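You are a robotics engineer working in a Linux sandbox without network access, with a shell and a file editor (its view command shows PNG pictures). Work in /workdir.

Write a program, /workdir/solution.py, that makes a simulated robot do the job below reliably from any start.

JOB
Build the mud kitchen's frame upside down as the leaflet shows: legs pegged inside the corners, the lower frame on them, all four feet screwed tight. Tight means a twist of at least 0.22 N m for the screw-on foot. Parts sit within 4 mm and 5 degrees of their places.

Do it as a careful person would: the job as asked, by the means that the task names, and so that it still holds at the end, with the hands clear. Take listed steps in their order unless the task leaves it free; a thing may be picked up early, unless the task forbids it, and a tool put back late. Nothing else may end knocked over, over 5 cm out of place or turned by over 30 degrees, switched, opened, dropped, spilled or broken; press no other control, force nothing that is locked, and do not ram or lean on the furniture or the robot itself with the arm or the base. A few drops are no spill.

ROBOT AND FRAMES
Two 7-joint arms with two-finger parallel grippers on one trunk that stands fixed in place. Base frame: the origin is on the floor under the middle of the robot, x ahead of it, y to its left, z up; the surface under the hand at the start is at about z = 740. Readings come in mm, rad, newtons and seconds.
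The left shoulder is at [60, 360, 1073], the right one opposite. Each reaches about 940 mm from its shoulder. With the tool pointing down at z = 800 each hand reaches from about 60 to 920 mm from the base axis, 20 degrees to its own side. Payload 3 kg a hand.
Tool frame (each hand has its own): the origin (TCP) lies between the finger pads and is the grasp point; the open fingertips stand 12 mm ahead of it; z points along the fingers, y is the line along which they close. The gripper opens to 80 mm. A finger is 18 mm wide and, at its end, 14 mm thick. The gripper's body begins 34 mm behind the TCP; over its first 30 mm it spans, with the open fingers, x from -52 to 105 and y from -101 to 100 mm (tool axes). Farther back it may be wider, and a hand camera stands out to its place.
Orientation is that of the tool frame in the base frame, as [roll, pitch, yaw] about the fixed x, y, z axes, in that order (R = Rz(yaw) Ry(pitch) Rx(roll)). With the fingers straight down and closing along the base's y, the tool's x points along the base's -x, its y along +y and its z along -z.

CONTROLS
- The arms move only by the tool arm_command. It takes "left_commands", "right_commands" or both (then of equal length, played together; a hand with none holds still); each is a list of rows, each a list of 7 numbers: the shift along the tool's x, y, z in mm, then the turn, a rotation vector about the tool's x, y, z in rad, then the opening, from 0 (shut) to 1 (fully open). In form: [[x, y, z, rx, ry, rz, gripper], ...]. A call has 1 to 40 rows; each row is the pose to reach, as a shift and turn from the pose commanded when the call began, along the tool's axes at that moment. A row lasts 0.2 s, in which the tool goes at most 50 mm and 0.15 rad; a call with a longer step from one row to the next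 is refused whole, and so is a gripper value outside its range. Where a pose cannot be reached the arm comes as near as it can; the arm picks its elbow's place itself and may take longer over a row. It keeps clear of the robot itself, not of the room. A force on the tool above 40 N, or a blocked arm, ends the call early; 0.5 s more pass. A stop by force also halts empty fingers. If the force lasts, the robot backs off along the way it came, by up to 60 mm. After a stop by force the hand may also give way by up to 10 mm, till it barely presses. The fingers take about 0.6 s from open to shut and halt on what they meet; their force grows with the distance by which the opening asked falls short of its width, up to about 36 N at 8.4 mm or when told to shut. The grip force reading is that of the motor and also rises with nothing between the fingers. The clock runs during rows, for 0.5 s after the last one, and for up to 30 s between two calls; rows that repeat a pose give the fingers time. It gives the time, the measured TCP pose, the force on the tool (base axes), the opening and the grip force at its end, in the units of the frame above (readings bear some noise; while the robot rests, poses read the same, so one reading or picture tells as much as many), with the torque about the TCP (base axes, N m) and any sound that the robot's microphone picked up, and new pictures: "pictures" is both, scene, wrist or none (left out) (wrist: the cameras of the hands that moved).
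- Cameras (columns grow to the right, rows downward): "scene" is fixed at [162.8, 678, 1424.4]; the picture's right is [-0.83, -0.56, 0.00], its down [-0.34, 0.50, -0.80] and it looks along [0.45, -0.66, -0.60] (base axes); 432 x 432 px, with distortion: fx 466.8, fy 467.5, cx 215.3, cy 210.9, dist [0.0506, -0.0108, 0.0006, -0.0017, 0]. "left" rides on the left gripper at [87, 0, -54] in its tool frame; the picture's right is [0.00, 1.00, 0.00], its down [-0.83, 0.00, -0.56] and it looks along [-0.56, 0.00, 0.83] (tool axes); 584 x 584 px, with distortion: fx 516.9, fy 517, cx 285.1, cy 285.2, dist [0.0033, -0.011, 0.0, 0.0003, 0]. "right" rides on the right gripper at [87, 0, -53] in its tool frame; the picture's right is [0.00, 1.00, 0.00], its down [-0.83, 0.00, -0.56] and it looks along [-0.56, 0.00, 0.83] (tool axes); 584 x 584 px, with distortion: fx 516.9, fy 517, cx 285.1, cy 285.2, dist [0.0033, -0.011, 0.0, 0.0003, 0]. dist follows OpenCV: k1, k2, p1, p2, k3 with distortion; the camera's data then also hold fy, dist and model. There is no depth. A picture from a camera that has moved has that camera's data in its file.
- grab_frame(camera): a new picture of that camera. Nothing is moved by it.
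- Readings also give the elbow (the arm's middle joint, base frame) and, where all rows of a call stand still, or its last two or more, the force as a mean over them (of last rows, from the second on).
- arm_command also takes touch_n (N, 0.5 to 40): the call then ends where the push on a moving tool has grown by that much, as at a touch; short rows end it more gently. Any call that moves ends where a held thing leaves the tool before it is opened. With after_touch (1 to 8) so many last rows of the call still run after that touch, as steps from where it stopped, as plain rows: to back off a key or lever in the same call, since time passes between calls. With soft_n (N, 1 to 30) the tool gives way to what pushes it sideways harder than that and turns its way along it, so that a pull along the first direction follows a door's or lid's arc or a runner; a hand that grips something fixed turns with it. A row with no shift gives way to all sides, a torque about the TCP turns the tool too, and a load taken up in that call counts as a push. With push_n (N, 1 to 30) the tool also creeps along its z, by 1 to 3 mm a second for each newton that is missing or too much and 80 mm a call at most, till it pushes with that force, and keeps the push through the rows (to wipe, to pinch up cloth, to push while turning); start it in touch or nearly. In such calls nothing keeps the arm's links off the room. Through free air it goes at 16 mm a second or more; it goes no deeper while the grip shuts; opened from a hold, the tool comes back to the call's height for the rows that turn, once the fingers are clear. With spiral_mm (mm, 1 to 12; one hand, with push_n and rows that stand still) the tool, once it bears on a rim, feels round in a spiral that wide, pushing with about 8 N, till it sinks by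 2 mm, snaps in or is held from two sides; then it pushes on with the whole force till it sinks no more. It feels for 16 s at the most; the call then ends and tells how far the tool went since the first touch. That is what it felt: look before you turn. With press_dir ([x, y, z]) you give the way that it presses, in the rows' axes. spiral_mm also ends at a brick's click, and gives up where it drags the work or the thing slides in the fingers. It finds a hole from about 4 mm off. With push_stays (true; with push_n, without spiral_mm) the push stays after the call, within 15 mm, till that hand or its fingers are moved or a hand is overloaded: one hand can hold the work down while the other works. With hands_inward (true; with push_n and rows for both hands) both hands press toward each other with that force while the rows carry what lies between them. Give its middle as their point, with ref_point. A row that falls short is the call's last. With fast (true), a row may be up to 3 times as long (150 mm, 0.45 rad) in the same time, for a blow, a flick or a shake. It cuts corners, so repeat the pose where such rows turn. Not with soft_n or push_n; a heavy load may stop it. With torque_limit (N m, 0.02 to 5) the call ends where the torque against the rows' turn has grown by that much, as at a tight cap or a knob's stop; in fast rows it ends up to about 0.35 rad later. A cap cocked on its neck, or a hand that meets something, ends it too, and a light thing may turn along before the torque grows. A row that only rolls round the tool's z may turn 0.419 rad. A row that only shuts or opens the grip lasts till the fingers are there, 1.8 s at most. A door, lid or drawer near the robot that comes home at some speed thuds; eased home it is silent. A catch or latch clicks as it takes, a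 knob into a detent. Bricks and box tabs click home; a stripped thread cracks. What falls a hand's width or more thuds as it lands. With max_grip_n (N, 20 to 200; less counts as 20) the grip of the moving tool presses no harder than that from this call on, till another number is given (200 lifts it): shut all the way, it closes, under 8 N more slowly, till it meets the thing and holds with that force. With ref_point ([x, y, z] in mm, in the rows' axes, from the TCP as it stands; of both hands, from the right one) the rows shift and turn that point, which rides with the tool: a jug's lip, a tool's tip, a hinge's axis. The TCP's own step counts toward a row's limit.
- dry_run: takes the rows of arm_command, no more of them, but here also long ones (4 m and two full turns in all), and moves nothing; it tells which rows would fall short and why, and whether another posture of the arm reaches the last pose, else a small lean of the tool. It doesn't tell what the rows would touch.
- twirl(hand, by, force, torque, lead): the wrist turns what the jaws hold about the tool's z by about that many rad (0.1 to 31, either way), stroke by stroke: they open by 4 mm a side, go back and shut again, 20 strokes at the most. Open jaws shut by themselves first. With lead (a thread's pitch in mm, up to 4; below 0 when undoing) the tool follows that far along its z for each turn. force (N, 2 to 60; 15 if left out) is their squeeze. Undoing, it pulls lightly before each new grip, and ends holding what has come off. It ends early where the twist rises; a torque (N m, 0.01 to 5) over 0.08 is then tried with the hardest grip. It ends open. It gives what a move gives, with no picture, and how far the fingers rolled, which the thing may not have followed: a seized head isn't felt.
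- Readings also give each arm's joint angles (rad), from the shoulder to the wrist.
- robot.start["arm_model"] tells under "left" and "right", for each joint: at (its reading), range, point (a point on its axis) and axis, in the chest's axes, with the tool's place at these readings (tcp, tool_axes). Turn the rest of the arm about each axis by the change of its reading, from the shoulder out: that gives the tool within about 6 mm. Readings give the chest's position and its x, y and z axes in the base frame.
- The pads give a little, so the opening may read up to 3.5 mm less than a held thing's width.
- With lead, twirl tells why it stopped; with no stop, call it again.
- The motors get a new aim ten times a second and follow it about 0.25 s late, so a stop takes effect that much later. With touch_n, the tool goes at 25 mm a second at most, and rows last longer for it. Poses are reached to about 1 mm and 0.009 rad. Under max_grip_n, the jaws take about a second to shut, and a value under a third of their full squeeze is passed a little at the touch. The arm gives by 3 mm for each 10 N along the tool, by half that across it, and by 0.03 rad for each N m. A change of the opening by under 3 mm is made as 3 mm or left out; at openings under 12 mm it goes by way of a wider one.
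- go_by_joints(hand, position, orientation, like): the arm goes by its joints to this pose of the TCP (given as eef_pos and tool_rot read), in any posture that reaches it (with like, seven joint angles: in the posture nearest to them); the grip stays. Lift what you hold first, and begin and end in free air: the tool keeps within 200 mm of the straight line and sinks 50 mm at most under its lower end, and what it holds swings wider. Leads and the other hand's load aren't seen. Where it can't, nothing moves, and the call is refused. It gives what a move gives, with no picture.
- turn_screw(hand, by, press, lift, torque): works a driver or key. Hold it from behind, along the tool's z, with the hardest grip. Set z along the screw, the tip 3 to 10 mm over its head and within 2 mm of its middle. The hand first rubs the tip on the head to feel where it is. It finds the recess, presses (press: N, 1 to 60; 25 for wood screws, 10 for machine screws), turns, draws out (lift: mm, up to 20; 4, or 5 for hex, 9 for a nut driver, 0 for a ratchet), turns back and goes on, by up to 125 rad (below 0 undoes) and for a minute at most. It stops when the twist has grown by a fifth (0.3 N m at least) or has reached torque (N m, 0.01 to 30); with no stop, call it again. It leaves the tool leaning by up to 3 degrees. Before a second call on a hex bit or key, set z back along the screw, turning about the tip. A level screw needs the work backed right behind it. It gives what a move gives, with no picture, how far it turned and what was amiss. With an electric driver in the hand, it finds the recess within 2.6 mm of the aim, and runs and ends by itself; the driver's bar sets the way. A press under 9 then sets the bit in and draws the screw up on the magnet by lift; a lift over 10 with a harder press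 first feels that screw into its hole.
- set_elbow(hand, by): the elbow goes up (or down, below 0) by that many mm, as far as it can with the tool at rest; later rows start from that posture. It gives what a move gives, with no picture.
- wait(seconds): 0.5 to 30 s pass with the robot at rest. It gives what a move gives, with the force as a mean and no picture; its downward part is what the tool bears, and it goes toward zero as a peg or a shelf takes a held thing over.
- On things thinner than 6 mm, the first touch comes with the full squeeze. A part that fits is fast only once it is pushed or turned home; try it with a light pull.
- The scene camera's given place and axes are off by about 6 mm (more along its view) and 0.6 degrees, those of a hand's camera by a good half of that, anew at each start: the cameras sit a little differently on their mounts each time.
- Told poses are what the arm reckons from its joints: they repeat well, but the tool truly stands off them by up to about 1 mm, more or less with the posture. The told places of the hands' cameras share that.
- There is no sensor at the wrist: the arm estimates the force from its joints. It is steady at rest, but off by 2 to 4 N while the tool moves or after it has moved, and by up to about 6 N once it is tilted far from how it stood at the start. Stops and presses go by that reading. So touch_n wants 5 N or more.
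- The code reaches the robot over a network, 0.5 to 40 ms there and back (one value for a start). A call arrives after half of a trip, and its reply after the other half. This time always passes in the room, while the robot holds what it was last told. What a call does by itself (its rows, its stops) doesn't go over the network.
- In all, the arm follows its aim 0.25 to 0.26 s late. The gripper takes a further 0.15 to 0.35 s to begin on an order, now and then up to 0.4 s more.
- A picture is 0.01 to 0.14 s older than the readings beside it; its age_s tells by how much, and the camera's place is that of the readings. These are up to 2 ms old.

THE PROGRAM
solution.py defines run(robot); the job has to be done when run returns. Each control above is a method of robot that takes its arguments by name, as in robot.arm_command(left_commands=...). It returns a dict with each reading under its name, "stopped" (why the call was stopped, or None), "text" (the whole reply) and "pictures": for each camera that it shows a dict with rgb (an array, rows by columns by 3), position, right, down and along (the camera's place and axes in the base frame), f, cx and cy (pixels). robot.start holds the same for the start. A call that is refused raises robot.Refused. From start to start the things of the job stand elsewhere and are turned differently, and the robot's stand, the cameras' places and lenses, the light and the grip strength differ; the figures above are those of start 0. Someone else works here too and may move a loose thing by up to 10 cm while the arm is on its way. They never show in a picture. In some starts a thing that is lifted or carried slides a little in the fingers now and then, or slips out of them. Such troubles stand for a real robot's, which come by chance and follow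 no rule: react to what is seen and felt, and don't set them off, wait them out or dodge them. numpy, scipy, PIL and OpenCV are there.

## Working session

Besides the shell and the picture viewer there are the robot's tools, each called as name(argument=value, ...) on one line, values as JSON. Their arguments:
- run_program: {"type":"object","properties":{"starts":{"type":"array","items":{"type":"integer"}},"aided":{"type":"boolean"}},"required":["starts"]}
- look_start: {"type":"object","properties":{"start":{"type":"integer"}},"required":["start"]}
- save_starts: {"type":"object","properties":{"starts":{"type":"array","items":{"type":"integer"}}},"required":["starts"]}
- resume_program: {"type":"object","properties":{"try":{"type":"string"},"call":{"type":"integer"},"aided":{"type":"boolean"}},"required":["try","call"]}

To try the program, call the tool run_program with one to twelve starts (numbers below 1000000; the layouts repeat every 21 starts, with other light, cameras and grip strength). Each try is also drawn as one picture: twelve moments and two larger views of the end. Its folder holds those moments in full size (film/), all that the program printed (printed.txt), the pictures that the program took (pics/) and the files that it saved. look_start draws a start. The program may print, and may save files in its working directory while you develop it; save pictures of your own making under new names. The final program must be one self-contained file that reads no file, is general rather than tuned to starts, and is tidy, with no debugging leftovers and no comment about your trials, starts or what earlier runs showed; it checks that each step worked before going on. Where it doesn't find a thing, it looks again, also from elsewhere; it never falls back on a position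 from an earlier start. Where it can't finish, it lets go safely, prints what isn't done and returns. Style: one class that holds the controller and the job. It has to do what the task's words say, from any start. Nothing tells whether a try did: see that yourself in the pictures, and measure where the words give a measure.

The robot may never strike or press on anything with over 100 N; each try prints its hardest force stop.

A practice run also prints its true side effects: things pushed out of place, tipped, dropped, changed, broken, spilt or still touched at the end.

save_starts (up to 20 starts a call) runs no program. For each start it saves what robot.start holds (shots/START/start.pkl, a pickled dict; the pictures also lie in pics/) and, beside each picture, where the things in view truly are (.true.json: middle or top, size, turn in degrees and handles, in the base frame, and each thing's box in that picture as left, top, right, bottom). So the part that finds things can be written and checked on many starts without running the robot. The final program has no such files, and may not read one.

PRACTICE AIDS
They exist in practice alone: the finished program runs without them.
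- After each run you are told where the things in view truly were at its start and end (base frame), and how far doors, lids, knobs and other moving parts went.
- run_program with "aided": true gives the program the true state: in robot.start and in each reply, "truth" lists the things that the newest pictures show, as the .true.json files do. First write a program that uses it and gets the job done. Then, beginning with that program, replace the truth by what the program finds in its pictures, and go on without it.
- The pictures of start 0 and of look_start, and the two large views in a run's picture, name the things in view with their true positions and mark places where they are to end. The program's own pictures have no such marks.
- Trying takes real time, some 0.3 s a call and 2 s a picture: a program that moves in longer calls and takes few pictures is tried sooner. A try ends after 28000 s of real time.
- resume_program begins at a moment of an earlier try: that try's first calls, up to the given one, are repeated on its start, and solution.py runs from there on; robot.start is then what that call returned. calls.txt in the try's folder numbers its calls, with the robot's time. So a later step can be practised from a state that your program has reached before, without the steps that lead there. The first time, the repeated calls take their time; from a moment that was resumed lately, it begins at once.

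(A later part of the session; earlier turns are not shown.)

```bash
cd /workdir; ls; wc -l src/*.py; cat src/00_head.py
```

```text
base.py
dev.py
devtail.py
ex1.py
ex10.py
ex11.py
ex12.py
ex13.py
ex2.py
ex3.py
ex4.py
ex5.py
ex6.py
ex7.py
ex8.py
ex9.py
exlib.py
kin.py
kin.sh
layouts.py
mont.py
pics
pk.py
runs
s0.py
shots
show.py
solution.py
src
start0
sv.py
tmp
  285 src/00_head.py
  193 src/10_motion.py
  185 src/20_vision.py
  228 src/30_find.py
  195 src/40_plan.py
  159 src/50_handle.py
  257 src/60_job.py
 1502 total
"""Builds the mud kitchen's frame upside down: legs, pegs, long rails, short rails, feet.

Lengths are in mm and angles in rad. A pose is a place p and a rotation matrix R in the base frame.
Parts are found in the hand cameras' pictures by colour, and measured by fitting their edges.
"""
import functools
import itertools
from types import SimpleNamespace

import cv2
import numpy as np
from scipy import ndimage
from scipy.optimize import linear_sum_assignment
from scipy.spatial.transform import Rotation

HANDS = ('left', 'right')
X, Y, Z = np.eye(3)
DOWN = np.diag([-1.0, 1.0, -1.0])
DEG = np.pi / 180
NOTHING = np.zeros((0, 5, 3))

TABLE = 740.0
FRAME_TOP, FRAME_FLOOR = 66.0, 10.0
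SOCKET_X, SOCKET_Y = 148.5, 88.5
LEG_WOOD, LEG_TIP, LEG_HOLE = 170.0, 199.0, 30.0
PEG_HEAD, PEG_SHAFT = 27.3, 56.0
FOOT_HEIGHT, THREAD_PITCH = 20.3, 1.25
RAIL_LEVEL, RAIL_GRIP = 189.0, 61.0
FRAME_LIFT = 32.0
RAIL_HALF = {'long rail': SOCKET_X + 15, 'short rail': SOCKET_Y + 15}

UPPER_ARM, FOREARM, FOREARM_BEND, WRIST_OFFSET, HAND_LENGTH = 326.6, 392.8, 0.2116, 88.0, 207.0


class Record(SimpleNamespace):
    """Named values. Two records are equal only if they are the same one."""

    __eq__, __ne__, __hash__ = object.__eq__, object.__ne__, object.__hash__


def turn(vector):
    return Rotation.from_rotvec(vector).as_matrix()


def turn_of(R):
    return Rotation.from_matrix(R).as_rotvec()


def unit(v):
    return v / np.maximum(np.linalg.norm(v, axis=-1, keepdims=True), 1e-9)


def wrap(angle, period=2 * np.pi):
    return (angle + period / 2) % period - period / 2


def heading(v):
    return np.arctan2(v[1], v[0])


def pose_in(outer, p, R):
    """Poses given in the frame of something, in the base frame."""
    return outer.p + p @ outer.R.T, outer.R @ R


def aim(yaw, tilt=0.0):
    """The tool pointing down, turned by yaw, with its tip swung by tilt away from its camera."""
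    return turn(Z * yaw) @ turn(-Y * tilt) @ DOWN


def prism(outline, low, high, axis=2, smooth=False):
    """A convex solid: a counter-clockwise outline drawn out along an axis."""
    outline = np.asarray(outline, float)
    count = len(outline)
    corners = np.vstack([np.c_[outline, np.full(count, end)] for end in (low, high)])
    along = np.roll(outline, -1, 0) - outline
    normals = np.vstack([unit(np.c_[along[:, 1], -along[:, 0], np.zeros(count)]), -Z, Z])
    corners, normals = np.roll(corners, axis + 1, 1), np.roll(normals, axis + 1, 1)
    return Record(corners=corners, normals=normals, offsets=(corners @ normals.T).max(0), smooth=smooth)


def box(xs, ys, zs):
    (x0, x1), (y0, y1) = sorted(xs), sorted(ys)
    return prism([(x0, y0), (x1, y0), (x1, y1), (x0, y1)], *sorted(zs))


def rod(radius, low, high, axis=2, sides=16):
    angles = (np.arange(sides) + 0.5) * 2 * np.pi / sides
    outline = np.c_[np.cos(angles), np.sin(angles)] * radius / (np.cos(np.pi / sides) if sides < 16 else 0.99)
    return prism(outline, low, high, axis, smooth=sides >= 16)


def depth_in(solids, points):
    """How deep each point lies in the solids; below zero outside them."""
    return np.max([(s.offsets - points @ s.normals.T).min(-1) for s in solids], 0)


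def blocks_of(solids):
    """The solids' bounding blocks. A block is 5 rows: its three axes, its middle and its half sizes."""
    bounds = [(s.corners.min(0), s.corners.max(0)) for s in solids]
    return np.array([np.vstack([np.eye(3), (low + high) / 2, (high - low) / 2]) for low, high in bounds])


def blocks_at(blocks, p, R):
    """The blocks carried to one pose or to many."""
    moved = blocks[:, :4] @ np.swapaxes(R, -1, -2)[..., None, :, :]
    moved[..., 3, :] += p[..., None, :]
    return np.concatenate([moved, np.broadcast_to(blocks[:, 4:], moved[..., :1, :].shape)], -2)


def gaps(moving, fixed, far=60.0):
    """For each set of moving blocks, how near it comes to the fixed ones; below zero if they overlap."""
    if len(moving) > 150:
        return np.concatenate([gaps(moving[i:i + 150], fixed, far) for i in range(0, len(moving), 150)])
    offset = fixed[:, 3] - moving[:, :, None, 3]
    spans = [(np.abs(b[..., :3, :]) * b[..., 4, :, None]).sum(-2) for b in (moving, fixed)]
    i, j, k = np.nonzero((np.abs(offset) - spans[0][:, :, None] - spans[1]).max(-1) < far)
    a, b = moving[i, j], fixed[k]
    crossed = np.cross(a[:, :3, None], b[:, None, :3]).reshape(-1, 9, 3)
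    axes = np.concatenate([a[:, :3], b[:, :3], unit(crossed)], 1)
    extent = sum((np.abs(axes @ c[:, :3].transpose(0, 2, 1)) * c[:, None, 4]).sum(2) for c in (a, b))
    apart = np.abs((axes * offset[i, j, k][:, None]).sum(2)) - extent
    apart[np.linalg.norm(axes, axis=2) < 0.5] = -np.inf
    result = np.full(len(moving), far)
    np.minimum.at(result, i, apart.max(1))
    return result


def shape(solids, holes=(), step=5.0):
    """The solids with sample points on their outer edges and on the rims of their holes."""
    samples = []
    for solid in solids:
        count = len(solid.corners) // 2
        for i in range(count):
            j = (i + 1) % count
            edges = [(i, j, i, count), (count + i, count + j, i, count + 1)]
            if not solid.smooth:
                edges.append((j, count + j, i, j))
            for a, b, first, second in edges:
                a, b = solid.corners[a], solid.corners[b]
                pieces = max(2, round(np.linalg.norm(b - a) / step))
                for t in (np.arange(pieces) + 0.5) / pieces:
                    samples.append([a + t * (b - a), unit(b - a), solid.normals[first], solid.normals[second]])
    samples = np.array(samples)
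    points, _, first, second = samples.transpose(1, 0, 2)
    covered = [depth_in(solids, points + 0.4 * first * a + 0.4 * second * b) > 0 for a, b in ((1, -1), (-1, 1))]
    samples = list(samples[~np.any(covered, 0)])
    for centre, normal, radius in holes:
        across = np.roll(normal, 1)
        for angle in np.arange(12) * np.pi / 6:
            spoke = turn(normal * angle) @ across
            samples.append([centre + radius * spoke, np.cross(normal, spoke), normal, normal])
    corners = np.vstack([s.corners for s in solids])
    return Record(solids=solids, holes=holes, samples=np.array(samples), blocks=blocks_of(solids),
                  corners=corners, bounds=box(*zip(corners.min(0), corners.max(0))))


def part_shapes():
    signs = list(itertools.product((1, -1), repeat=2))
    walls = (FRAME_FLOOR, FRAME_TOP)
    frame = [box((-180, 180), (-120, 120), (0, FRAME_FLOOR)), box((-8, 8), (-104, 104), walls)]
    for s in (1, -1):
        frame += [box((-180, 180), (104 * s, 120 * s), walls), box((164 * s, 180 * s), (-104, 104), walls)]
    for s, t in signs:
        frame += [box((119 * s, 164 * s), (59 * t, 73 * t), walls), box((119 * s, 133 * s), (73 * t, 104 * t), walls)]
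    peg_holes = [(np.array([180 * s, SOCKET_Y * t, FRAME_FLOOR + LEG_HOLE]), X * s, 4.8) for s, t in signs]
    shapes = {
        'frame': shape(frame, peg_holes, step=8.0),
        'leg': shape([box((-15, 15), (-15, 15), (0, LEG_WOOD)), rod(4, LEG_WOOD, LEG_TIP)],
                     [(np.array([15 * s, 0, LEG_HOLE]), X * s, 4.8) for s in (1, -1)], step=4.0),
        'peg': shape([rod(10.62, -PEG_HEAD, 0, axis=0, sides=8), rod(4, 0, PEG_SHAFT - 4, axis=0),
                      rod(2, PEG_SHAFT - 0.5, PEG_SHAFT, axis=0)], step=2.5),
        'foot': shape([rod(16.9, 0, 17, sides=24), rod(15, 17, FOOT_HEIGHT, sides=24)]),
    }
    for kind, tongue in (('long rail', (-9, 0)), ('short rail', (0, 9))):
        half = RAIL_HALF[kind]
        solids = [box((31 - half, half - 31), (-15, 15), (-9, 9))]
        solids += [box((s * (half - 31), s * half), (-15, 15), tongue) for s in (1, -1)]
        holes = [(np.array([s * (half - 15), 0, z]), Z * t, 4.8) for s in (1, -1) for z, t in zip(tongue, (-1, 1))]
        shapes[kind] = shape(solids, holes, step=4.0)
    shapes['leaflet'] = shape([prism([(1, -95), (261, 55), (260, 57), (0, -93)], -210, 210, axis=1),
                               box((-93, 95), (-210, 210), (0, 1))], step=12.0)
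    board = blocks_of([box((-5, 30), (-215, 215), (5, 310))])
    shapes['leaflet'].blocks = blocks_at(board, -95 * X, turn(Y * 30 * DEG))
    return shapes


@functools.lru_cache(256)
def hand_solids(opening):
    """The two fingers and then the rest of the hand, in the tool frame."""
    half = opening / 2
    solids = [box((-9.5, 9.5), (s * half, s * (half + 15)), (-10, 12)) for s in (1, -1)]
    solids += [box((-11, 11), (s * half, s * (half + 27)), (-34, -10)) for s in (1, -1)]
    return solids + [box((-24, 24), (-101, 101), (-100, -34)), box((-53, -24), (-21, 21), (-85, -41)),
                     box((24, 100), (-17, 17), (-100, -47)), box((100, 113), (-17, 17), (-85, -53)),
                     box((-48, 48), (-92, 92), (-140, -100)), box((-50, 50), (-50, 50), (-300, -140))]


def grasp_set(kind, width, opening, fitting, fetching):
    """Tool poses in the part's frame: first those with which it can be fitted, then those that only fetch it.

    Each group lists points, yaws and tilts. Grasps in which the hand would meet the part are left out.
    """
    groups = [list(itertools.product(*group)) for group in fitting + fetching]
    points, yaws, tilts = (np.array(column, float) for column in zip(*itertools.chain(*groups)))
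    turns = np.array([aim(yaw * DEG, tilt * DEG) for yaw, tilt in zip(yaws, tilts)])
    fits = np.arange(len(points)) < sum(map(len, groups[:len(fitting)]))
    kept = fits | (gaps(blocks_at(hand_blocks(opening)[4:], points, turns), SHAPES[kind].blocks) > 3)
    aside = np.linalg.norm(points[:, :2], axis=1) if 'rail' in kind else np.abs(points[:, 2] - points[0, 2])
    cost = 0.06 * aside + 12 * DEG * np.abs(tilts - tilts[0]) * fits
    return Record(width=width, opening=opening, p=points[kept], R=turns[kept], fits=fits[kept], cost=cost[kept])


def part_grasps():
    quarters, halves, slight = range(0, 360, 90), (0, 180), range(-45, 46, 15)
    grasps = {
        'frame': grasp_set('frame', 16, 50, [([(0, 0, 52)], (90, 270), [0])], [([(0, 0, 54)], (90, 270), (-15, 15))]),
        'leg': grasp_set('leg', 29.7, 50, [([(0, 0, 168)], quarters, [0]), ([(0, 0, 165)], quarters, (-30, -15, 15, 30))],
                         [([(0, 0, 160), (0, 0, 135), (0, 0, 100)], quarters, range(-150, 151, 15))]),
        'peg': grasp_set('peg', 21, 42, [([(-15, 0, 4.5)], [0], (20, 14))], [([(-14, 0, 2)], halves, slight)]),
        'foot': grasp_set('foot', 32.5, 50, [([(0, 0, 15.5)], range(0, 360, 15), [0])],
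                          [([(0, 0, 10)], range(0, 360, 15), range(-165, 181, 15))]),
    }
    for kind, half in RAIL_HALF.items():
        inner = half - 15 - RAIL_GRIP
        grasps[kind] = grasp_set(kind, 29.6, 42, [([(-inner, 0, 6)], [0], [0]), ([(inner, 0, 6)], [180], [0])],
                                 [([(x, 0, 4) for x in np.linspace(42 - half, half - 42, 7)], halves, slight)])
    return grasps


def frame_seats():
    """Where each part belongs, in the frame's axes, and by which turns it looks the same there."""
    seats = []
    for s in (1, -1):
        seats += [('long rail', (0, SOCKET_Y * s, RAIL_LEVEL), 0, 2), ('short rail', (SOCKET_X * s, 0, RAIL_LEVEL), 90, 2)]
        for y in (SOCKET_Y, -SOCKET_Y):
            seats += [('leg', (SOCKET_X * s, y, FRAME_FLOOR), 0, 2), ('foot', (SOCKET_X * s, y, RAIL_LEVEL + 9), 0, 4),
                      ('peg', (180 * s, y, FRAME_FLOOR + LEG_HOLE), 90 + 90 * s, 1)]
    return [Record(kind=kind, p=np.array(p, float), R=turn(Z * yaw * DEG), part=None,
                   alike=turn(Z * np.arange(count)[:, None] * 2 * np.pi / count)) for kind, p, yaw, count in seats]


class Setback(Exception):
    """A step didn't work; the text tells how."""


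@functools.lru_cache(256)
def hand_blocks(opening):
    return blocks_of(hand_solids(opening))


SHAPES = part_shapes()
GRASPS = part_grasps()
BUILT = np.concatenate([blocks_of([SHAPES['frame'].bounds])]
                       + [blocks_at(SHAPES[seat.kind].blocks, seat.p, seat.R) for seat in frame_seats()])
UNKNOWN, GREEN, WOOD, RED, BLACK, PALE = range(6)
LOOKS = {'frame': [(box((-180, 180), (-120, 120), (0, FRAME_TOP)), WOOD)],
         'long rail': [(box((-163, 163), (-15, 15), (-9, 9)), WOOD)],
         'leg': [(SHAPES['leg'].solids[0], WOOD)],
         'short rail': [(box((-103, 103), (-15, 15), (-9, 9)), WOOD)],
         'peg': [(SHAPES['peg'].solids[0], RED), (rod(5, 0, PEG_SHAFT, axis=0), WOOD)],
         'foot': [(rod(17, 0, FOOT_HEIGHT), BLACK)],
         'leaflet': [(box((-95, 95), (-210, 210), (0, 20)), None)]}
CELL = 3.0
WORKSPACE = (300, 1260), (-860, 860)
ORDER = ('leg', 'peg', 'long rail', 'short rail', 'foot')
COUNT = {'frame': 1, 'long rail': 2, 'leg': 4, 'short rail': 2, 'peg': 4, 'foot': 4}
UPRIGHT, FLIPPED, ON_SIDE, ON_FACE = turn(np.array([(0, 0, 0), (180, 0, 0), (90, 0, 0), (0, 90, 0)]) * DEG)
RESTS = {'frame': [UPRIGHT], 'long rail': [UPRIGHT, FLIPPED, ON_SIDE], 'leg': [UPRIGHT, ON_SIDE],
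         'short rail': [UPRIGHT, FLIPPED, ON_SIDE], 'peg': [UPRIGHT], 'foot': [UPRIGHT, ON_SIDE]}
ON_TABLE = [5, 5, 0.1, 0.001, 0.001, 0.1]
WRIST_BLOCKS = blocks_of([box((-50, 90), (-54, 54), (-54, 54))])
FOREARM_BLOCKS = blocks_of([box((-130, 50), (30, 134), (-52, 52)), box((-270, -130), (-30, 115), (-56, 56)),
                            box((-440, -220), (-85, 85), (-60, 130))])

SURVEY = [(550, -50, 30), (350, 50, 30), (650, 50, 60), (550, 350, 60), (550, 450, -90), (650, 450, -60),
          (650, 650, -30), (400, 600, -30)]
UNSEEN = blocks_of([box((380, 1200), (-800, 800), (TABLE, TABLE + 225))])
CAMERA_PLACE, CAMERA_AXIS = np.array([87.0, 0, -54]), np.array([-0.562, 0, 0.827])
IN_HAND = {'frame': [1, 2, 0.5, 0.005, 0.01, 0.01], 'leg': [2, 2, 1, 0.02, 0.02, 0.02],
           'peg': [0.01, 2, 0.01, 0.0001, 0.0001, 0.0001], 'foot': [2, 2, 0.05, 0.0005, 0.0005, 0.0001],
           'long rail': [1, 2, 0.3, 0.005, 0.02, 0.03], 'short rail': [1, 2, 0.3, 0.005, 0.02, 0.03]}
SLID = [4, 2, 4, 0.02, 0.1, 0.02]
LEANING, SHIFTED = [0.3, 0.3, 0.05, 0.015, 0.015, 0.02], [2, 2, 0.05, 0.001, 0.001, 0.02]
STROKE, FOOT_TWIST = 5.3, 0.38
```

```bash
cd /workdir; cat src/10_motion.py
```

```text
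class Builder:
    """The controller and the job."""

    def __init__(self, robot):
        self.robot = robot
        self.now = robot.start
        self.arms = robot.start['arm_model']
        self.shoulder = {hand: np.add(self.arms[hand]['point'][0], robot.start['chest position']) for hand in HANDS}
        self.opening = {hand: self.width(hand) for hand in HANDS}
        self.mount = {hand: np.zeros(6) for hand in HANDS}
        self.held = {hand: None for hand in HANDS}
        self.table_tint = {}
        self.parts = []
        self.table_top = self.table_area = None
        self.frame = None
        self.seats = frame_seats()
        self.work_pose = None
        self.failures = []
        self.unseen = UNSEEN
        self.attempt = None

    # ---------------------------------------------------------------- readings and plain moves

    def tool(self, hand):
        return (np.array(self.now[hand + '_eef_pos'], float),
                Rotation.from_euler('xyz', self.now[hand + '_tool_rot']).as_matrix())

    def width(self, hand):
        return float(self.now[hand + '_grip_width'])

    def force(self, hand):
        return np.array(self.now[hand + '_contact_force'], float)

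    def take(self, reply):
        """Keeps a reply's readings, and lets what the hands hold ride along."""
        self.now = reply
        for hand, part in self.held.items():
            if part is not None:
                p, R = self.tool(hand)
                part.p, part.R = p + R @ part.in_hand[0], R @ part.in_hand[1]
        return reply['stopped']

    def rows(self, hand, places, turns):
        p, R = self.tool(hand)
        opening = np.full(len(places), np.clip(self.opening[hand] / 80, 0, 1))
        return np.c_[(places - p) @ R, turn_of(R.T @ turns), opening].tolist()

    def follow(self, hand, places, turns, **options):
        """Runs through the poses, one a row. Returns why the arm stopped early, if it did."""
        while len(places):
            swing = np.linalg.norm(turn_of(self.tool(hand)[1].T @ turns[:40]), axis=1)
            count = int(np.argmax(np.r_[swing, np.inf] > 2.9))
            rows = self.rows(hand, places[:count], turns[:count])
            stopped = self.take(self.robot.arm_command(**{hand + '_commands': rows}, **options))
            if stopped:
                return stopped
            places, turns = places[count:], turns[count:]
        return None

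    @staticmethod
    def line(start, end, step=42.0, spin=0.0):
        """Poses from start to end, at most step apart; spin is the part of the turn that is about the vertical."""
        (p0, R0), (p1, R1) = start, end
        rest = turn_of(R0.T @ turn(-Z * spin) @ R1)
        count = int(max(np.linalg.norm(p1 - p0) / step, (np.linalg.norm(rest) + abs(spin)) / 0.135)) + 1
        t = np.arange(1, count + 1)[:, None] / count
        return p0 + t * (p1 - p0), turn(t * spin * Z) @ R0 @ turn(t * rest)

    def move(self, hand, p, R=None, step=42.0, **options):
        here = self.tool(hand)
        return self.follow(hand, *self.line(here, (p, here[1] if R is None else R), step), **options)

    def shift(self, hand, by, step=42.0, **options):
        return self.move(hand, self.tool(hand)[0] + by, step=step, **options)

    def set_jaws(self, hand, opening, **options):
        self.opening[hand] = opening
        return self.shift(hand, np.zeros(3), **options)

    # ---------------------------------------------------------------- reach and room

    def posture(self, hand, p, R):
        """The elbow-up posture at one pose or many. Its slack, in mm, is below zero where the arm can't do it."""
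        arm = self.arms[hand]
        shoulder = self.shoulder[hand]
        z = R[..., 2]
        flange = p - HAND_LENGTH * z
        forearm = (flange - shoulder) * (1, 1, 0)
        for _ in range(8):
            out = unit(forearm - z * (forearm * z).sum(-1, keepdims=True))
            wrist = flange - WRIST_OFFSET * out
            span = np.linalg.norm(wrist - shoulder, axis=-1, keepdims=True)
            ahead = (wrist - shoulder) / span
            above = unit(Z - ahead * ahead[..., 2:])
            length = span.clip(200, UPPER_ARM + FOREARM)
            lift = np.arccos(np.clip((UPPER_ARM ** 2 + length ** 2 - FOREARM ** 2) / (2 * UPPER_ARM * length), -1, 1))
            elbow = shoulder + UPPER_ARM * (ahead * np.cos(lift) + above * np.sin(lift))
            dip = np.arcsin(UPPER_ARM * np.sin(lift) / FOREARM) - FOREARM_BEND
            forearm = ahead * np.cos(dip) - above * np.sin(dip)
        bend = np.arccos(np.clip((forearm * z).sum(-1), -1, 1))
        sense = -1 if hand == 'left' else 1
        low, high = arm['range'][6]
        roll = sense * np.arctan2((out * R[..., 1]).sum(-1), -(out * R[..., 0]).sum(-1))
        roll = wrap(roll - (low + high) / 2) + (low + high) / 2
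        spare = UPPER_ARM + FOREARM - 8 - span[..., 0]
        slack = np.min([spare, span[..., 0] - 250, 300 * (bend - 0.25),
                        300 * (roll - low - 0.12), 300 * (high - 0.12 - roll),
                        300 * ((unit(out * (1, 1, 0)) * ahead).sum(-1) - 0.2)], 0)
        return Record(slack=slack, spare=spare, twist=sense * roll, forearm=forearm, wrist=wrist, out=out,
                      azimuth=np.arctan2(out[..., 1], out[..., 0]))

    def within_reach(self, hand, p, R):
        """The place, drawn level toward the shoulder as far as the arm's length asks."""
        return p + unit((self.shoulder[hand] - p) * (1, 1, 0)) * 1.1 * max(0, 10 - self.posture(hand, p, R).spare)

    def arm_blocks(self, hand, places, turns, opening):
        """The blocks that hand, wrist and forearm fill at these poses."""
        posture = self.posture(hand, places, turns)
        inward = np.cross(posture.out, turns[..., 2]) * (-1 if hand == 'left' else 1)
        blocks = [blocks_at(hand_blocks(round(opening)), places, turns)]
        for shape_blocks, along in ((WRIST_BLOCKS, posture.out), (FOREARM_BLOCKS, posture.forearm)):
            blocks.append(blocks_at(shape_blocks, posture.wrist, np.stack([along, inward, np.cross(along, inward)], -1)))
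        return np.concatenate(blocks, 1)

    def obstacles(self, without=(), parts=None):
        blocks = [blocks_at(SHAPES[part.kind].blocks, part.p, part.R)
                  for part in (self.parts if parts is None else parts) if part not in without]
        return np.concatenate(blocks + [NOTHING])

    def room(self, hand, places, turns):
        """How clear the arm and its load stay of all else at each of these poses."""
        other = self.other(hand)
        fixed = self.obstacles(without=[self.held[hand]])
        p, R = self.tool(other)
        fixed = np.concatenate([fixed, self.unseen, self.arm_blocks(other, p[None], R[None], self.width(other))[0]])
        moving = self.arm_blocks(hand, places, turns, max(self.width(hand), self.opening[hand]))
        part = self.held[hand]
        if part is not None:
            load = blocks_at(SHAPES[part.kind].blocks, places + turns @ part.in_hand[0], turns @ part.in_hand[1])
            moving = np.concatenate([moving, load], 1)
        return np.minimum(gaps(moving, fixed), self.headroom(moving))

    @staticmethod
    def headroom(blocks):
        """How far each set of blocks stays above the table."""
        return (blocks[..., 3, 2] - (np.abs(blocks[..., :3, 2]) * blocks[..., 4, :]).sum(-1)).min(-1) - TABLE

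    @staticmethod
    def other(hand):
        return HANDS[1 - HANDS.index(hand)]

    def route(self, hand, goal, margin=22.0):
        """The poses of a low, clear way from here to the goal, or None."""
        start = self.tool(hand)
        ends = np.array([start[0], goal[0]]), np.array([start[1], goal[1]])
        near_ends = np.minimum(self.room(hand, *ends) - 1, 6)
        slack = min(0, self.posture(hand, *ends).slack.min()) - 4
        hub = np.array([500, 250 if hand == 'left' else -250, 0])
        low = max(start[0][2], goal[0][2])
        heights = np.arange(low, max(low + 1, 1220), 30)
        for via, height in [(False, None)] + [(via, h) for via in (False, True) for h in heights]:
            stops = [start, goal]
            if height is not None:
                stops[1:1] = [(self.within_reach(hand, np.r_[p[:2], height], R), R) for p, R in stops]
            if via:
                stops[2:2] = [(hub + height * Z, start[1]), (hub + height * Z, goal[1])]
            pieces = [self.line(a, b, 12.0, self.spin(hand, a, b)) for a, b in zip(stops, stops[1:])]
            places, turns = (np.concatenate(x) for x in zip(*pieces))
            needed = [room + 0.25 * np.linalg.norm((places - p)[:, :2], axis=1)
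                      + 25 * np.linalg.norm(turn_of(R.T @ turns), axis=1) for room, p, R in zip(near_ends, *ends)]
            if self.posture(hand, places, turns).slack.min() > slack and np.all(
                    self.room(hand, places, turns) > np.minimum(margin, np.min(needed, 0))):
                pieces = [self.line(a, b, spin=self.spin(hand, a, b)) for a, b in zip(stops, stops[1:])]
                return [np.concatenate(x) for x in zip(*pieces)]
        return None

    def spin(self, hand, start, end):
        """The turn about the vertical from start to end, the way round that the wrist allows."""
        a, b = self.posture(hand, *start), self.posture(hand, *end)
        expected = b.azimuth - a.azimuth - (b.twist - a.twist)
        return expected + wrap(heading(end[1][:, 1]) - heading(start[1][:, 1]) - expected)

    def travel(self, hand, p, R):
        """Goes through free air to the pose. Tells whether it got there."""
        way = self.route(hand, (p, R))
        if way is None or self.follow(hand, *way):
            return False
        here, facing = self.tool(hand)
        return np.linalg.norm(here - p) < 10 and np.linalg.norm(turn_of(facing.T @ R)) < 0.06

    def look(self, hand):
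        return self.make_view(hand, self.robot.grab_frame(camera=hand)['pictures'][hand])
```

```bash
cd /workdir; cat src/20_vision.py src/30_find.py
```

```text
    # ---------------------------------------------------------------- pictures and edge fitting

    def make_view(self, hand, picture):
        rgb = np.ascontiguousarray(picture['rgb'][:, :, :3])
        axes = np.array([picture['right'], picture['down'], picture['along']], float).T
        left, _, right = np.linalg.svd(axes)
        lens = np.array([picture['f'], picture.get('fy', picture['f']), picture['cx'], picture['cy']], float)
        return Record(hand=hand, rgb=rgb, image=cv2.GaussianBlur(rgb, (0, 0), 0.6),
                      told_p=np.array(picture['position'], float), told_R=left @ right, lens=lens,
                      dist=np.array(picture.get('dist', np.zeros(5)), float), offset=np.zeros(6),
                      hands={h: (*self.tool(h), self.width(h)) for h in HANDS}, labels=None)

    def camera(self, view):
        """The camera's pose, corrected by what is known of its mount."""
        fix = self.mount[view.hand] + view.offset
        return view.told_p + view.told_R @ fix[:3], view.told_R @ turn(fix[3:])

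    def project(self, view, points):
        """Pixels and depths of points."""
        p, R = self.camera(view)
        local = (points - p) @ R
        depth = local[..., 2]
        xy = np.clip(local[..., :2] / np.maximum(depth, 1.0)[..., None], -2, 2)
        x, y = xy[..., 0], xy[..., 1]
        k1, k2, p1, p2, _ = view.dist
        r2 = np.minimum(x * x + y * y, 1.0)
        gain = 1 + k1 * r2 + k2 * r2 * r2
        bent = np.stack([x * gain + 2 * p1 * x * y + p2 * (r2 + 2 * x * x),
                         y * gain + p1 * (r2 + 2 * y * y) + 2 * p2 * x * y], -1)
        return bent * view.lens[:2] + view.lens[2:], depth

    def in_picture(self, view, pixels, depth, border=3):
        rows, columns = view.rgb.shape[:2]
        return (depth > 25) & np.all((pixels > border) & (pixels < np.array([columns, rows]) - 1 - border), -1)

    @staticmethod
    def behind(solids, p, R, points, eye, margin):
        """Which points the solids at this pose, grown by margin, hide from the eye."""
        points, eye = (points - p) @ R, (eye - p) @ R
        hidden = np.zeros(len(points), bool)
        for solid in solids:
            start = points @ solid.normals.T - solid.offsets - margin
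            rate = eye @ solid.normals.T - solid.offsets - margin - start
            cross = -start / np.where(np.abs(rate) < 1e-9, 1e-9, rate)
            enter = np.where(rate <= -1e-9, cross, 0).max(1).clip(0)
            hidden |= enter < np.where(rate > -1e-9, cross, 1).min(1).clip(max=1)
        return hidden

    def hidden(self, view, points, part=None, others=None):
        """Which points are hidden by the hands, by other parts or by their own part."""
        eye = self.camera(view)[0]
        hidden = np.zeros(len(points), bool)
        if not len(points):
            return hidden
        for hand, (p, R, width) in view.hands.items():
            solids = hand_solids(round(width - 3))
            hidden |= self.behind(solids[:4] if hand == view.hand else solids, p, R, points, eye, 2.0)
        for other in self.parts if others is None else others:
            model = SHAPES[other.kind]
            if other is not part and self.behind([model.bounds], other.p, other.R, points, eye, 0.7).any():
                hidden |= self.behind(model.solids, other.p, other.R, points, eye, 0.7)
        if part is not None:
            hidden |= self.behind(SHAPES[part.kind].solids, part.p, part.R, points, eye, -0.15)
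        return hidden

    def visible_edges(self, view, part, others=None):
        """Points on the part's edges that the view shows, with the edges' directions."""
        model = SHAPES[part.kind]
        eye = (self.camera(view)[0] - part.p) @ part.R
        points, tangents, first, second = model.samples.transpose(1, 0, 2)
        sight = unit(eye - points)
        faces = np.array([(sight * first).sum(1), (sight * second).sum(1)])
        facing = faces.max(0) > 0.05
        if part.kind == 'foot':
            facing &= faces.min(0) < 0
        points, tangents = [points[facing]], [tangents[facing]]
        for solid in model.solids:
            if solid.smooth:
                low, high = (half.mean(0) for half in np.split(solid.corners, 2))
                axis, radius = solid.normals[-1], solid.offsets[0] - low @ solid.normals[0] + 0.03
                towards = eye - low - axis * ((eye - low) @ axis)
                lean = min(0.9, radius / np.linalg.norm(towards))
                line = low + (high - low) * np.linspace(0.1, 0.9, int(np.linalg.norm(high - low) / 2.5))[:, None]
                for side in (1, -1):
                    spoke = unit(towards) * lean + side * np.sqrt(1 - lean ** 2) * np.cross(axis, unit(towards))
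                    points.append(line + radius * spoke)
                    tangents.append(np.tile(axis, (len(line), 1)))
        points, tangents = np.vstack(points), np.vstack(tangents)
        world = points @ part.R.T + part.p
        shown = self.in_picture(view, *self.project(view, world), border=6)
        shown[shown] = ~self.hidden(view, world[shown], part, others)
        return points[shown], tangents[shown]

    def match_edges(self, view, part, reach, others=None):
        """Looks across each modelled edge, up to reach pixels, for the edge in the picture."""
        points, tangents = self.visible_edges(view, part, others)
        world = points @ part.R.T + part.p
        pixels, depth = self.project(view, world)
        zoom = np.clip(300 / np.median(depth), 1, 3) if len(points) else 1
        reach *= zoom
        along = unit(self.project(view, world + tangents @ part.R.T * 0.5)[0] - pixels)
        across = along[:, ::-1] * (1, -1)
        steps = np.arange(-np.ceil(reach) - 1.5, np.ceil(reach) + 1.6, 0.5)
        match = Record(view=view, part=part, points=points, tangents=tangents, across=across, zoom=zoom,
                       target=pixels, weight=np.zeros(0))
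        if not len(points):
            return match
        profile = 0
        for shift in (-1, 0, 1):
            where = (pixels + shift * along)[:, None] + across[:, None] * steps[:, None]
            profile += cv2.remap(view.image, where.astype(np.float32), None, cv2.INTER_LINEAR,
                                 borderMode=cv2.BORDER_REPLICATE) / 3.0
        change = profile[:, 2:] - profile[:, :-2]
        level = profile[:, 1:-1].mean(2, keepdims=True)
        tint = change - change.mean(2, keepdims=True)
        slope = np.sqrt((change ** 2).mean(2) + 4 * (tint ** 2).mean(2)) * np.sqrt(128 / (level[..., 0] + 20))
        middle = slope[:, 1:-1]
        peak = (middle >= slope[:, :-2]) & (middle > slope[:, 2:])
        best = (peak * np.sqrt(middle) * np.exp(-0.5 * (steps[2:-2] / reach) ** 2 / 0.6)).argmax(1)
        row = np.arange(len(points))
        before, top, after = slope[row, best], slope[row, best + 1], slope[row, best + 2]
        offset = steps[best + 2] + 0.25 * ((before - after) / np.minimum(before - 2 * top + after, -1e-3)).clip(-2, 2)
        match.target = pixels + across * offset[:, None]
        match.weight = peak[row, best] * np.clip((top - 3) / 12, 0, 1) / zoom
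        return match

    def edge_errors(self, match):
        world = match.points @ match.part.R.T + match.part.p
        return world, ((self.project(match.view, world)[0] - match.target) * match.across).sum(1)

    def fit(self, parts, views, spreads, reaches=(6, 3, 2), others=None, cameras=False):
        """Moves the parts until their edges lie on those in the views, and rates each part's fit.

        A spread tells how far its part may stray from where it is now: three shifts and three turns
        in base axes, or their covariance. With cameras, the cameras' mounts are fitted too.
        """
        blocks = [np.diag(np.square(s)) if np.ndim(s) == 1 else s for s in spreads]
        if cameras:
            blocks += [np.diag(np.square([3, 3, 3, 0.005, 0.005, 0.005]))] * 2
            blocks += [np.diag(np.square([0.4, 0.4, 0.4, 0.0004, 0.0004, 0.0004]))] * len(views)
        size = 6 * len(blocks)
        prior = np.zeros((size, size))
        for i, block in enumerate(blocks):
            prior[6 * i:6 * i + 6, 6 * i:6 * i + 6] = np.linalg.inv(block)
        state = np.zeros((len(blocks), 6))
        if cameras:
            state[len(parts):] = [self.mount[h] for h in HANDS] + [v.offset for v in views]
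        for reach in reaches:
            matches = [(i, k, self.match_edges(view, part, reach, others))
                       for i, part in enumerate(parts) for k, view in enumerate(views)]
            for scale in (0.6, 0.4, 0.3, 0.25):
                normal, gradient = prior.copy(), prior @ state.ravel()
                for i, k, match in matches:
                    if len(match.points) < 4:
                        continue
                    world, error = self.edge_errors(match)
                    eye, R = self.camera(match.view)
                    local = (world - eye) @ R
                    pull = match.across * match.view.lens[:2] / local[:, 2:]
                    pull = np.c_[pull, -(pull * local[:, :2]).sum(1) / local[:, 2]]
                    jacobian = np.c_[pull @ R.T, np.cross(world - match.part.p, pull @ R.T)]
                    used = [i]
                    if cameras:
                        by_camera = -np.c_[pull, np.cross(local, pull)]
                        jacobian = np.c_[jacobian, by_camera, by_camera]
                        used += [len(parts) + HANDS.index(match.view.hand), len(parts) + 2 + k]
                    weight = match.weight / (1 + (error / (scale * reach * match.zoom)) ** 2) ** 2
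                    index = (6 * np.array(used)[:, None] + np.arange(6)).ravel()
                    normal[np.ix_(index, index)] += jacobian.T @ (jacobian * weight[:, None])
                    gradient[index] += jacobian.T @ (weight * error)
                step = -np.linalg.solve(normal, gradient).reshape(-1, 6)
                state += step
                for part, move in zip(parts, step):
                    part.p, part.R = part.p + move[:3], turn(move[3:]) @ part.R
                if cameras:
                    self.mount = dict(zip(HANDS, state[len(parts):].copy()))
                    for view, offset in zip(views, state[len(parts) + 2:].copy()):
                        view.offset = offset
        for i, part in enumerate(parts):
            own = [match for j, _, match in matches if j == i]
            good = np.concatenate([(np.abs(self.edge_errors(m)[1]) < 1.2 * m.zoom) & (m.weight * m.zoom > 0.1)
                                   for m in own])
            lengthwise = np.concatenate([np.abs(m.tangents[:, 0]) > 0.99 for m in own])
            groups = [good[lengthwise], good[~lengthwise]] if 'rail' in part.kind else [good]
            part.support, part.quality = int(good.sum()), min(group.sum() / max(len(group), 1) for group in groups)

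    # ---------------------------------------------------------------- finding things by colour

    @staticmethod
    def tints(image):
        """Green over red, green over blue and brightness, all as logarithms."""
        red, green, blue = np.moveaxis(np.log(image.astype(np.float32) + 6), -1, 0)
        return np.stack([green - red, green - blue, green], -1)

    def learn_table_colour(self, views):
        for hand in HANDS:
            tints = np.vstack([self.tints(v.image[::6, ::6]).reshape(-1, 3) for v in views if v.hand == hand])
            self.table_tint[hand] = np.median(tints[(tints[:, 0] > 0.08) & (tints[:, 1] > 0.02)], 0)

    def labels(self, view):
        """Each pixel's colour class. The fingers are left out."""
        if view.labels is None:
            over_red, over_blue, light = np.moveaxis(self.tints(view.image) - self.table_tint[view.hand], -1, 0)
            warm = (over_blue - over_red > 0.16) | (view.image[..., 0] > 251)
            view.labels = np.select([(over_red > -0.13) & (over_blue > -0.12), over_red < -0.8, warm, light < -0.45],
                                    [GREEN, RED, WOOD, BLACK], PALE).astype(np.uint8)
            p, R, width = view.hands[view.hand]
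            view.labels[self.outline(view, hand_solids(width)[:4], p, R, 14)] = UNKNOWN
        return view.labels

    def outline(self, view, solids, p, R, grow):
        """The pixels that the solids cover, grown by some."""
        mask = np.zeros(view.image.shape[:2], np.uint8)
        for solid in solids:
            pixels, depth = self.project(view, solid.corners @ R.T + p)
            if depth.min() > 10:
                hull = cv2.convexHull(pixels.round().astype(np.int32))
                cv2.fillConvexPoly(mask, hull, 1)
                cv2.polylines(mask, [hull], True, 1, 2 * grow + 1)
        return mask > 0

    def unexplained(self, view, parts):
        """The colour classes without what these parts account for."""
        labels = self.labels(view).copy()
        for part in parts:
            for solid, colour in LOOKS[part.kind]:
                covered = self.outline(view, [solid], part.p, part.R, 2)
                labels[covered & ((labels == colour) | (part.kind == 'frame') & (labels == BLACK))] = UNKNOWN
        return labels

    def labels_at(self, view, labels, points):
        pixels, depth = self.project(view, points)
        shown = self.in_picture(view, pixels, depth, 0)
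        column, row = np.moveaxis((pixels * shown[..., None]).round().astype(int), -1, 0)
        return labels[row, column] * shown

    def evidence(self, views, labels, points, colour):
        """How surely something of this colour fills each point: no view may see the table through it."""
        seen = np.array([self.labels_at(view, own, points) for view, own in zip(views, labels)])
        votes = (seen > GREEN if colour is None else seen == colour).sum(0)
        if colour != GREEN:
            votes -= 2 * (seen == GREEN).sum(0)
        return (votes.clip(0) / ((seen != UNKNOWN).sum(0) + 0.3)).astype(np.float32)

    @staticmethod
    def grid(xs, ys, z, cell=CELL):
        x, y = np.meshgrid(np.arange(xs[0], xs[1] + 0.1, cell), np.arange(ys[0], ys[1] + 0.1, cell))
        return np.stack([x, y, np.full(x.shape, z)], -1)

    def candidates(self, kind, rest, views, known, area, count):
        """The likeliest poses of a part that rests on the table turned by rest, best first."""
        corners = SHAPES[kind].corners @ rest.T
        origin = Z * (TABLE - corners[:, 2].min())
        half = int(np.linalg.norm(corners[:, :2], axis=1).max() / CELL) + 6
        area = np.array(area) + np.array([-half, half]) * CELL
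        labels = [self.unexplained(view, known) for view in views]
        layers = []
        for level in np.arange(TABLE + 10, origin[2] + corners[:, 2].max() - 5, 45):
            local = (self.grid(*[(-half * CELL, half * CELL)] * 2, level) - origin) @ rest
            for solid, colour in LOOKS[kind]:
                depth = depth_in([solid], local)
                inside, ring = depth > 1.5, (depth < -4) & (depth > -14)
                if inside.any():
                    layers.append((self.evidence(views, labels, self.grid(*area, level), colour),
                                   (inside / inside.sum() - ring / ring.sum()).astype(np.float32)))
        yaws = np.linspace(0, 2 * np.pi, max(24, 2 * half), endpoint=False)
        best, best_yaw = np.zeros((2,) + layers[0][0].shape)
        for yaw in yaws:
            spin = cv2.getRotationMatrix2D((half, half), -yaw / DEG, 1)
            score = np.mean([cv2.filter2D(filled, -1, cv2.warpAffine(kernel, spin, kernel.shape))
                             for filled, kernel in layers], 0)
            best_yaw[score > best] = yaw
            best = np.maximum(best, score)
        places = self.grid(*area, origin[2])
        best[depth_in([self.table_top], places) < -25] = 0
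        peaks = np.argwhere((best == ndimage.maximum_filter(best, 9)) & (best > 0.2))
        peaks = sorted(map(tuple, peaks), key=lambda at: -best[at])[:count]
        return [Record(kind=kind, p=places[at], R=turn(Z * best_yaw[at]) @ rest, score=best[at]) for at in peaks]

    def agreement(self, part, views, known):
        """The share of the part's visible face that has its colour, and how many points that rests on."""
        marks = []
        for solid, colour in LOOKS[part.kind]:
            middle = solid.corners.mean(0)
            points = (middle + (solid.corners - middle) * np.linspace(0, 0.7, 6)[:, None, None]).reshape(-1, 3)
            points = points @ part.R.T + part.p
            for view in views:
                seen = self.labels_at(view, self.labels(view), points)
                shown = (seen != UNKNOWN) & ~self.hidden(view, points, others=[k for k in known if k is not part])
                marks.append(seen[shown] == colour)
        marks = np.concatenate(marks)
        return marks.sum() / max(len(marks), 1), len(marks)

    def find(self, kind, views, known, area, wanted, rests=(np.eye(3),)):
        """Up to so many parts of this kind that the views show in the area, besides the known ones."""
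        tried = [part for rest in rests for part in self.candidates(kind, rest, views, known, area, wanted + 4)]
        found = []
        for part in sorted(tried, key=lambda part: -part.score):
            others = known + found
            if len(found) == wanted or self.clearance(part, others) < -12:
                continue
            if self.confirm(part, views, others):
                found.append(part)
        return found

    def confirm(self, part, views, known):
        """Fits a part that rests on the table to the views, and tells whether they bear it out."""
        others = [other for other in known if other is not part]
        tries = []
        for yaw in (0, 30, -30) if part.kind == 'leg' and part.R[2, 2] > 0.9 else (0,):
            tries.append(Record(kind=part.kind, p=part.p, R=turn(Z * yaw * DEG) @ part.R))
            round_foot = part.kind == 'foot' and abs(part.R[2, 2]) > 0.9
            self.fit(tries[-1:], views, [ON_TABLE[:5] + [1e-5 if round_foot else 0.1]], (8, 5, 3, 2), others)
            if tries[-1].quality > 0.75:
                break
        best = max(tries, key=lambda tried: tried.quality)
        if (best.quality < 0.45 or best.support < 20 or self.clearance(best, others) < -4
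                or self.agreement(best, views, others)[0] < 0.6):
            return False
        vars(part).update(vars(best))
        return True

    def clearance(self, part, others):
        if not others:
            return np.inf
        return gaps(blocks_at(SHAPES[part.kind].blocks, part.p[None], part.R[None]), self.obstacles(parts=others))[0]

    def learn_table_top(self, views):
        places = self.grid(*WORKSPACE, TABLE, 6.0)
        green = self.evidence(views, [self.labels(view) for view in views], places, GREEN) > 0.55
        regions, _ = ndimage.label(ndimage.binary_opening(green, iterations=3))
        sizes = np.bincount(regions.ravel())
        sizes[0] = 0
        outline = cv2.convexHull(places[sizes[regions] > 0.1 * sizes.max()][:, :2].astype(np.float32))[:, 0]
        self.table_top = prism(outline, 0, 2 * TABLE)
        self.table_area = list(zip(outline.min(0), outline.max(0)))

    def first_sight(self, views):
        """Finds the parts by colour and learns from them how the cameras sit."""
        self.learn_table_colour(views)
        self.learn_table_top(views)
        for kind, count in COUNT.items():
            for part in self.candidates(kind, np.eye(3), views, self.parts, self.table_area, count + 3):
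                if part.score > 0.5 and self.clearance(part, self.parts) > -8 and len(self.of_kind(kind)) < count:
                    self.parts.append(part)
        self.fit(self.parts, views, [ON_TABLE] * len(self.parts), (14, 10, 7, 5, 3, 2), cameras=True)
        for leaflet in self.candidates('leaflet', np.eye(3), views, [], self.table_area, 1):
            leaflet.R = turn(Z * wrap(heading(leaflet.R[:, 0]), np.pi))
            self.fit([leaflet], views, [ON_TABLE], (16, 12, 8, 5, 3))
            self.parts.append(leaflet)

    def take_stock(self, views):
        """Brings all poses up to date, and searches the table for what isn't where it was."""
        first = not self.parts
        if first:
            self.first_sight(views)
        seated = [seat.part for seat in self.seats if seat.part]
        for kind, count in COUNT.items():
            known = [part for part in self.parts if kind != 'frame' or part not in seated]
            for part in self.of_kind(kind):
                if part not in seated and not self.confirm(part, views, known):
                    self.parts.remove(part)
            if kind == 'frame':
                if not self.of_kind(kind):
                    self.parts += self.find(kind, views, [], self.table_area, 1)
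                self.adopt_frame(views)
        for kind, count in COUNT.items():
            if len(self.of_kind(kind)) < count:
                self.parts += self.find(kind, views, self.parts, self.table_area, count - len(self.of_kind(kind)), RESTS[kind])
        if first:
            parts = self.loose() + [self.frame]
            self.fit(parts, views, [ON_TABLE] * len(parts), (3, 2), cameras=True)
        for leg in self.loose('leg'):
            if self.hole_evidence(leg, views) < 0:
                leg.R = leg.R @ turn(Z * np.pi / 2)

    def adopt_frame(self, views):
        """Takes the frame as found, the same way round as before, and checks what should sit in it."""
        if not self.of_kind('frame'):
            raise Setback('the frame is not to be seen')
        before, self.frame = self.frame, self.of_kind('frame')[0]
        if before is not None and self.frame.R[:, 0] @ before.R[:, 0] < 0:
            self.frame.R = self.frame.R @ turn(Z * np.pi)
        self.settle()
        for seat in self.seats:
            if seat.part and self.agreement(seat.part, views, self.parts)[0] < 0.4:
                self.parts.remove(seat.part)
                seat.part = None

    def settle(self):
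        """Lets the fitted parts follow the frame."""
        for seat in self.seats:
            if seat.part:
                seat.part.p, seat.part.R = pose_in(self.frame, seat.p, seat.R)

    def hole_evidence(self, leg, views):
        """Above zero if the leg's cross hole shows where its pose has it, below if on the other two faces."""
        evidence = 0.0
        for view, normal in itertools.product(views, (X, -X, Y, -Y)):
            spots = [(0, 0), (-1.5, 0), (1.5, 0), (0, -1.5), (0, 1.5), (0, -16), (0, -12), (0, 12), (0, 16)]
            points = np.array([15 * normal + across * np.cross(Z, normal) + (LEG_HOLE + up) * Z for across, up in spots])
            points = pose_in(leg, points, leg.R)[0]
            pixels, depth = self.project(view, points)
            facing = unit(self.camera(view)[0] - points[0]) @ leg.R @ normal
            if facing > 0.2 and self.in_picture(view, pixels, depth).all() and not self.hidden(view, points, leg).any():
                column, row = pixels.round().astype(int).T
                light = view.image[row, column].mean(1)
                darkness = 1 - light[:5].min() / np.median(light[5:])
                evidence += facing * np.clip(darkness - 0.2, -0.2, 0.2) * (1 if normal[0] else -1)
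        return evidence

    def of_kind(self, kind, parts=None):
        return [part for part in (self.parts if parts is None else parts) if part.kind == kind]
```

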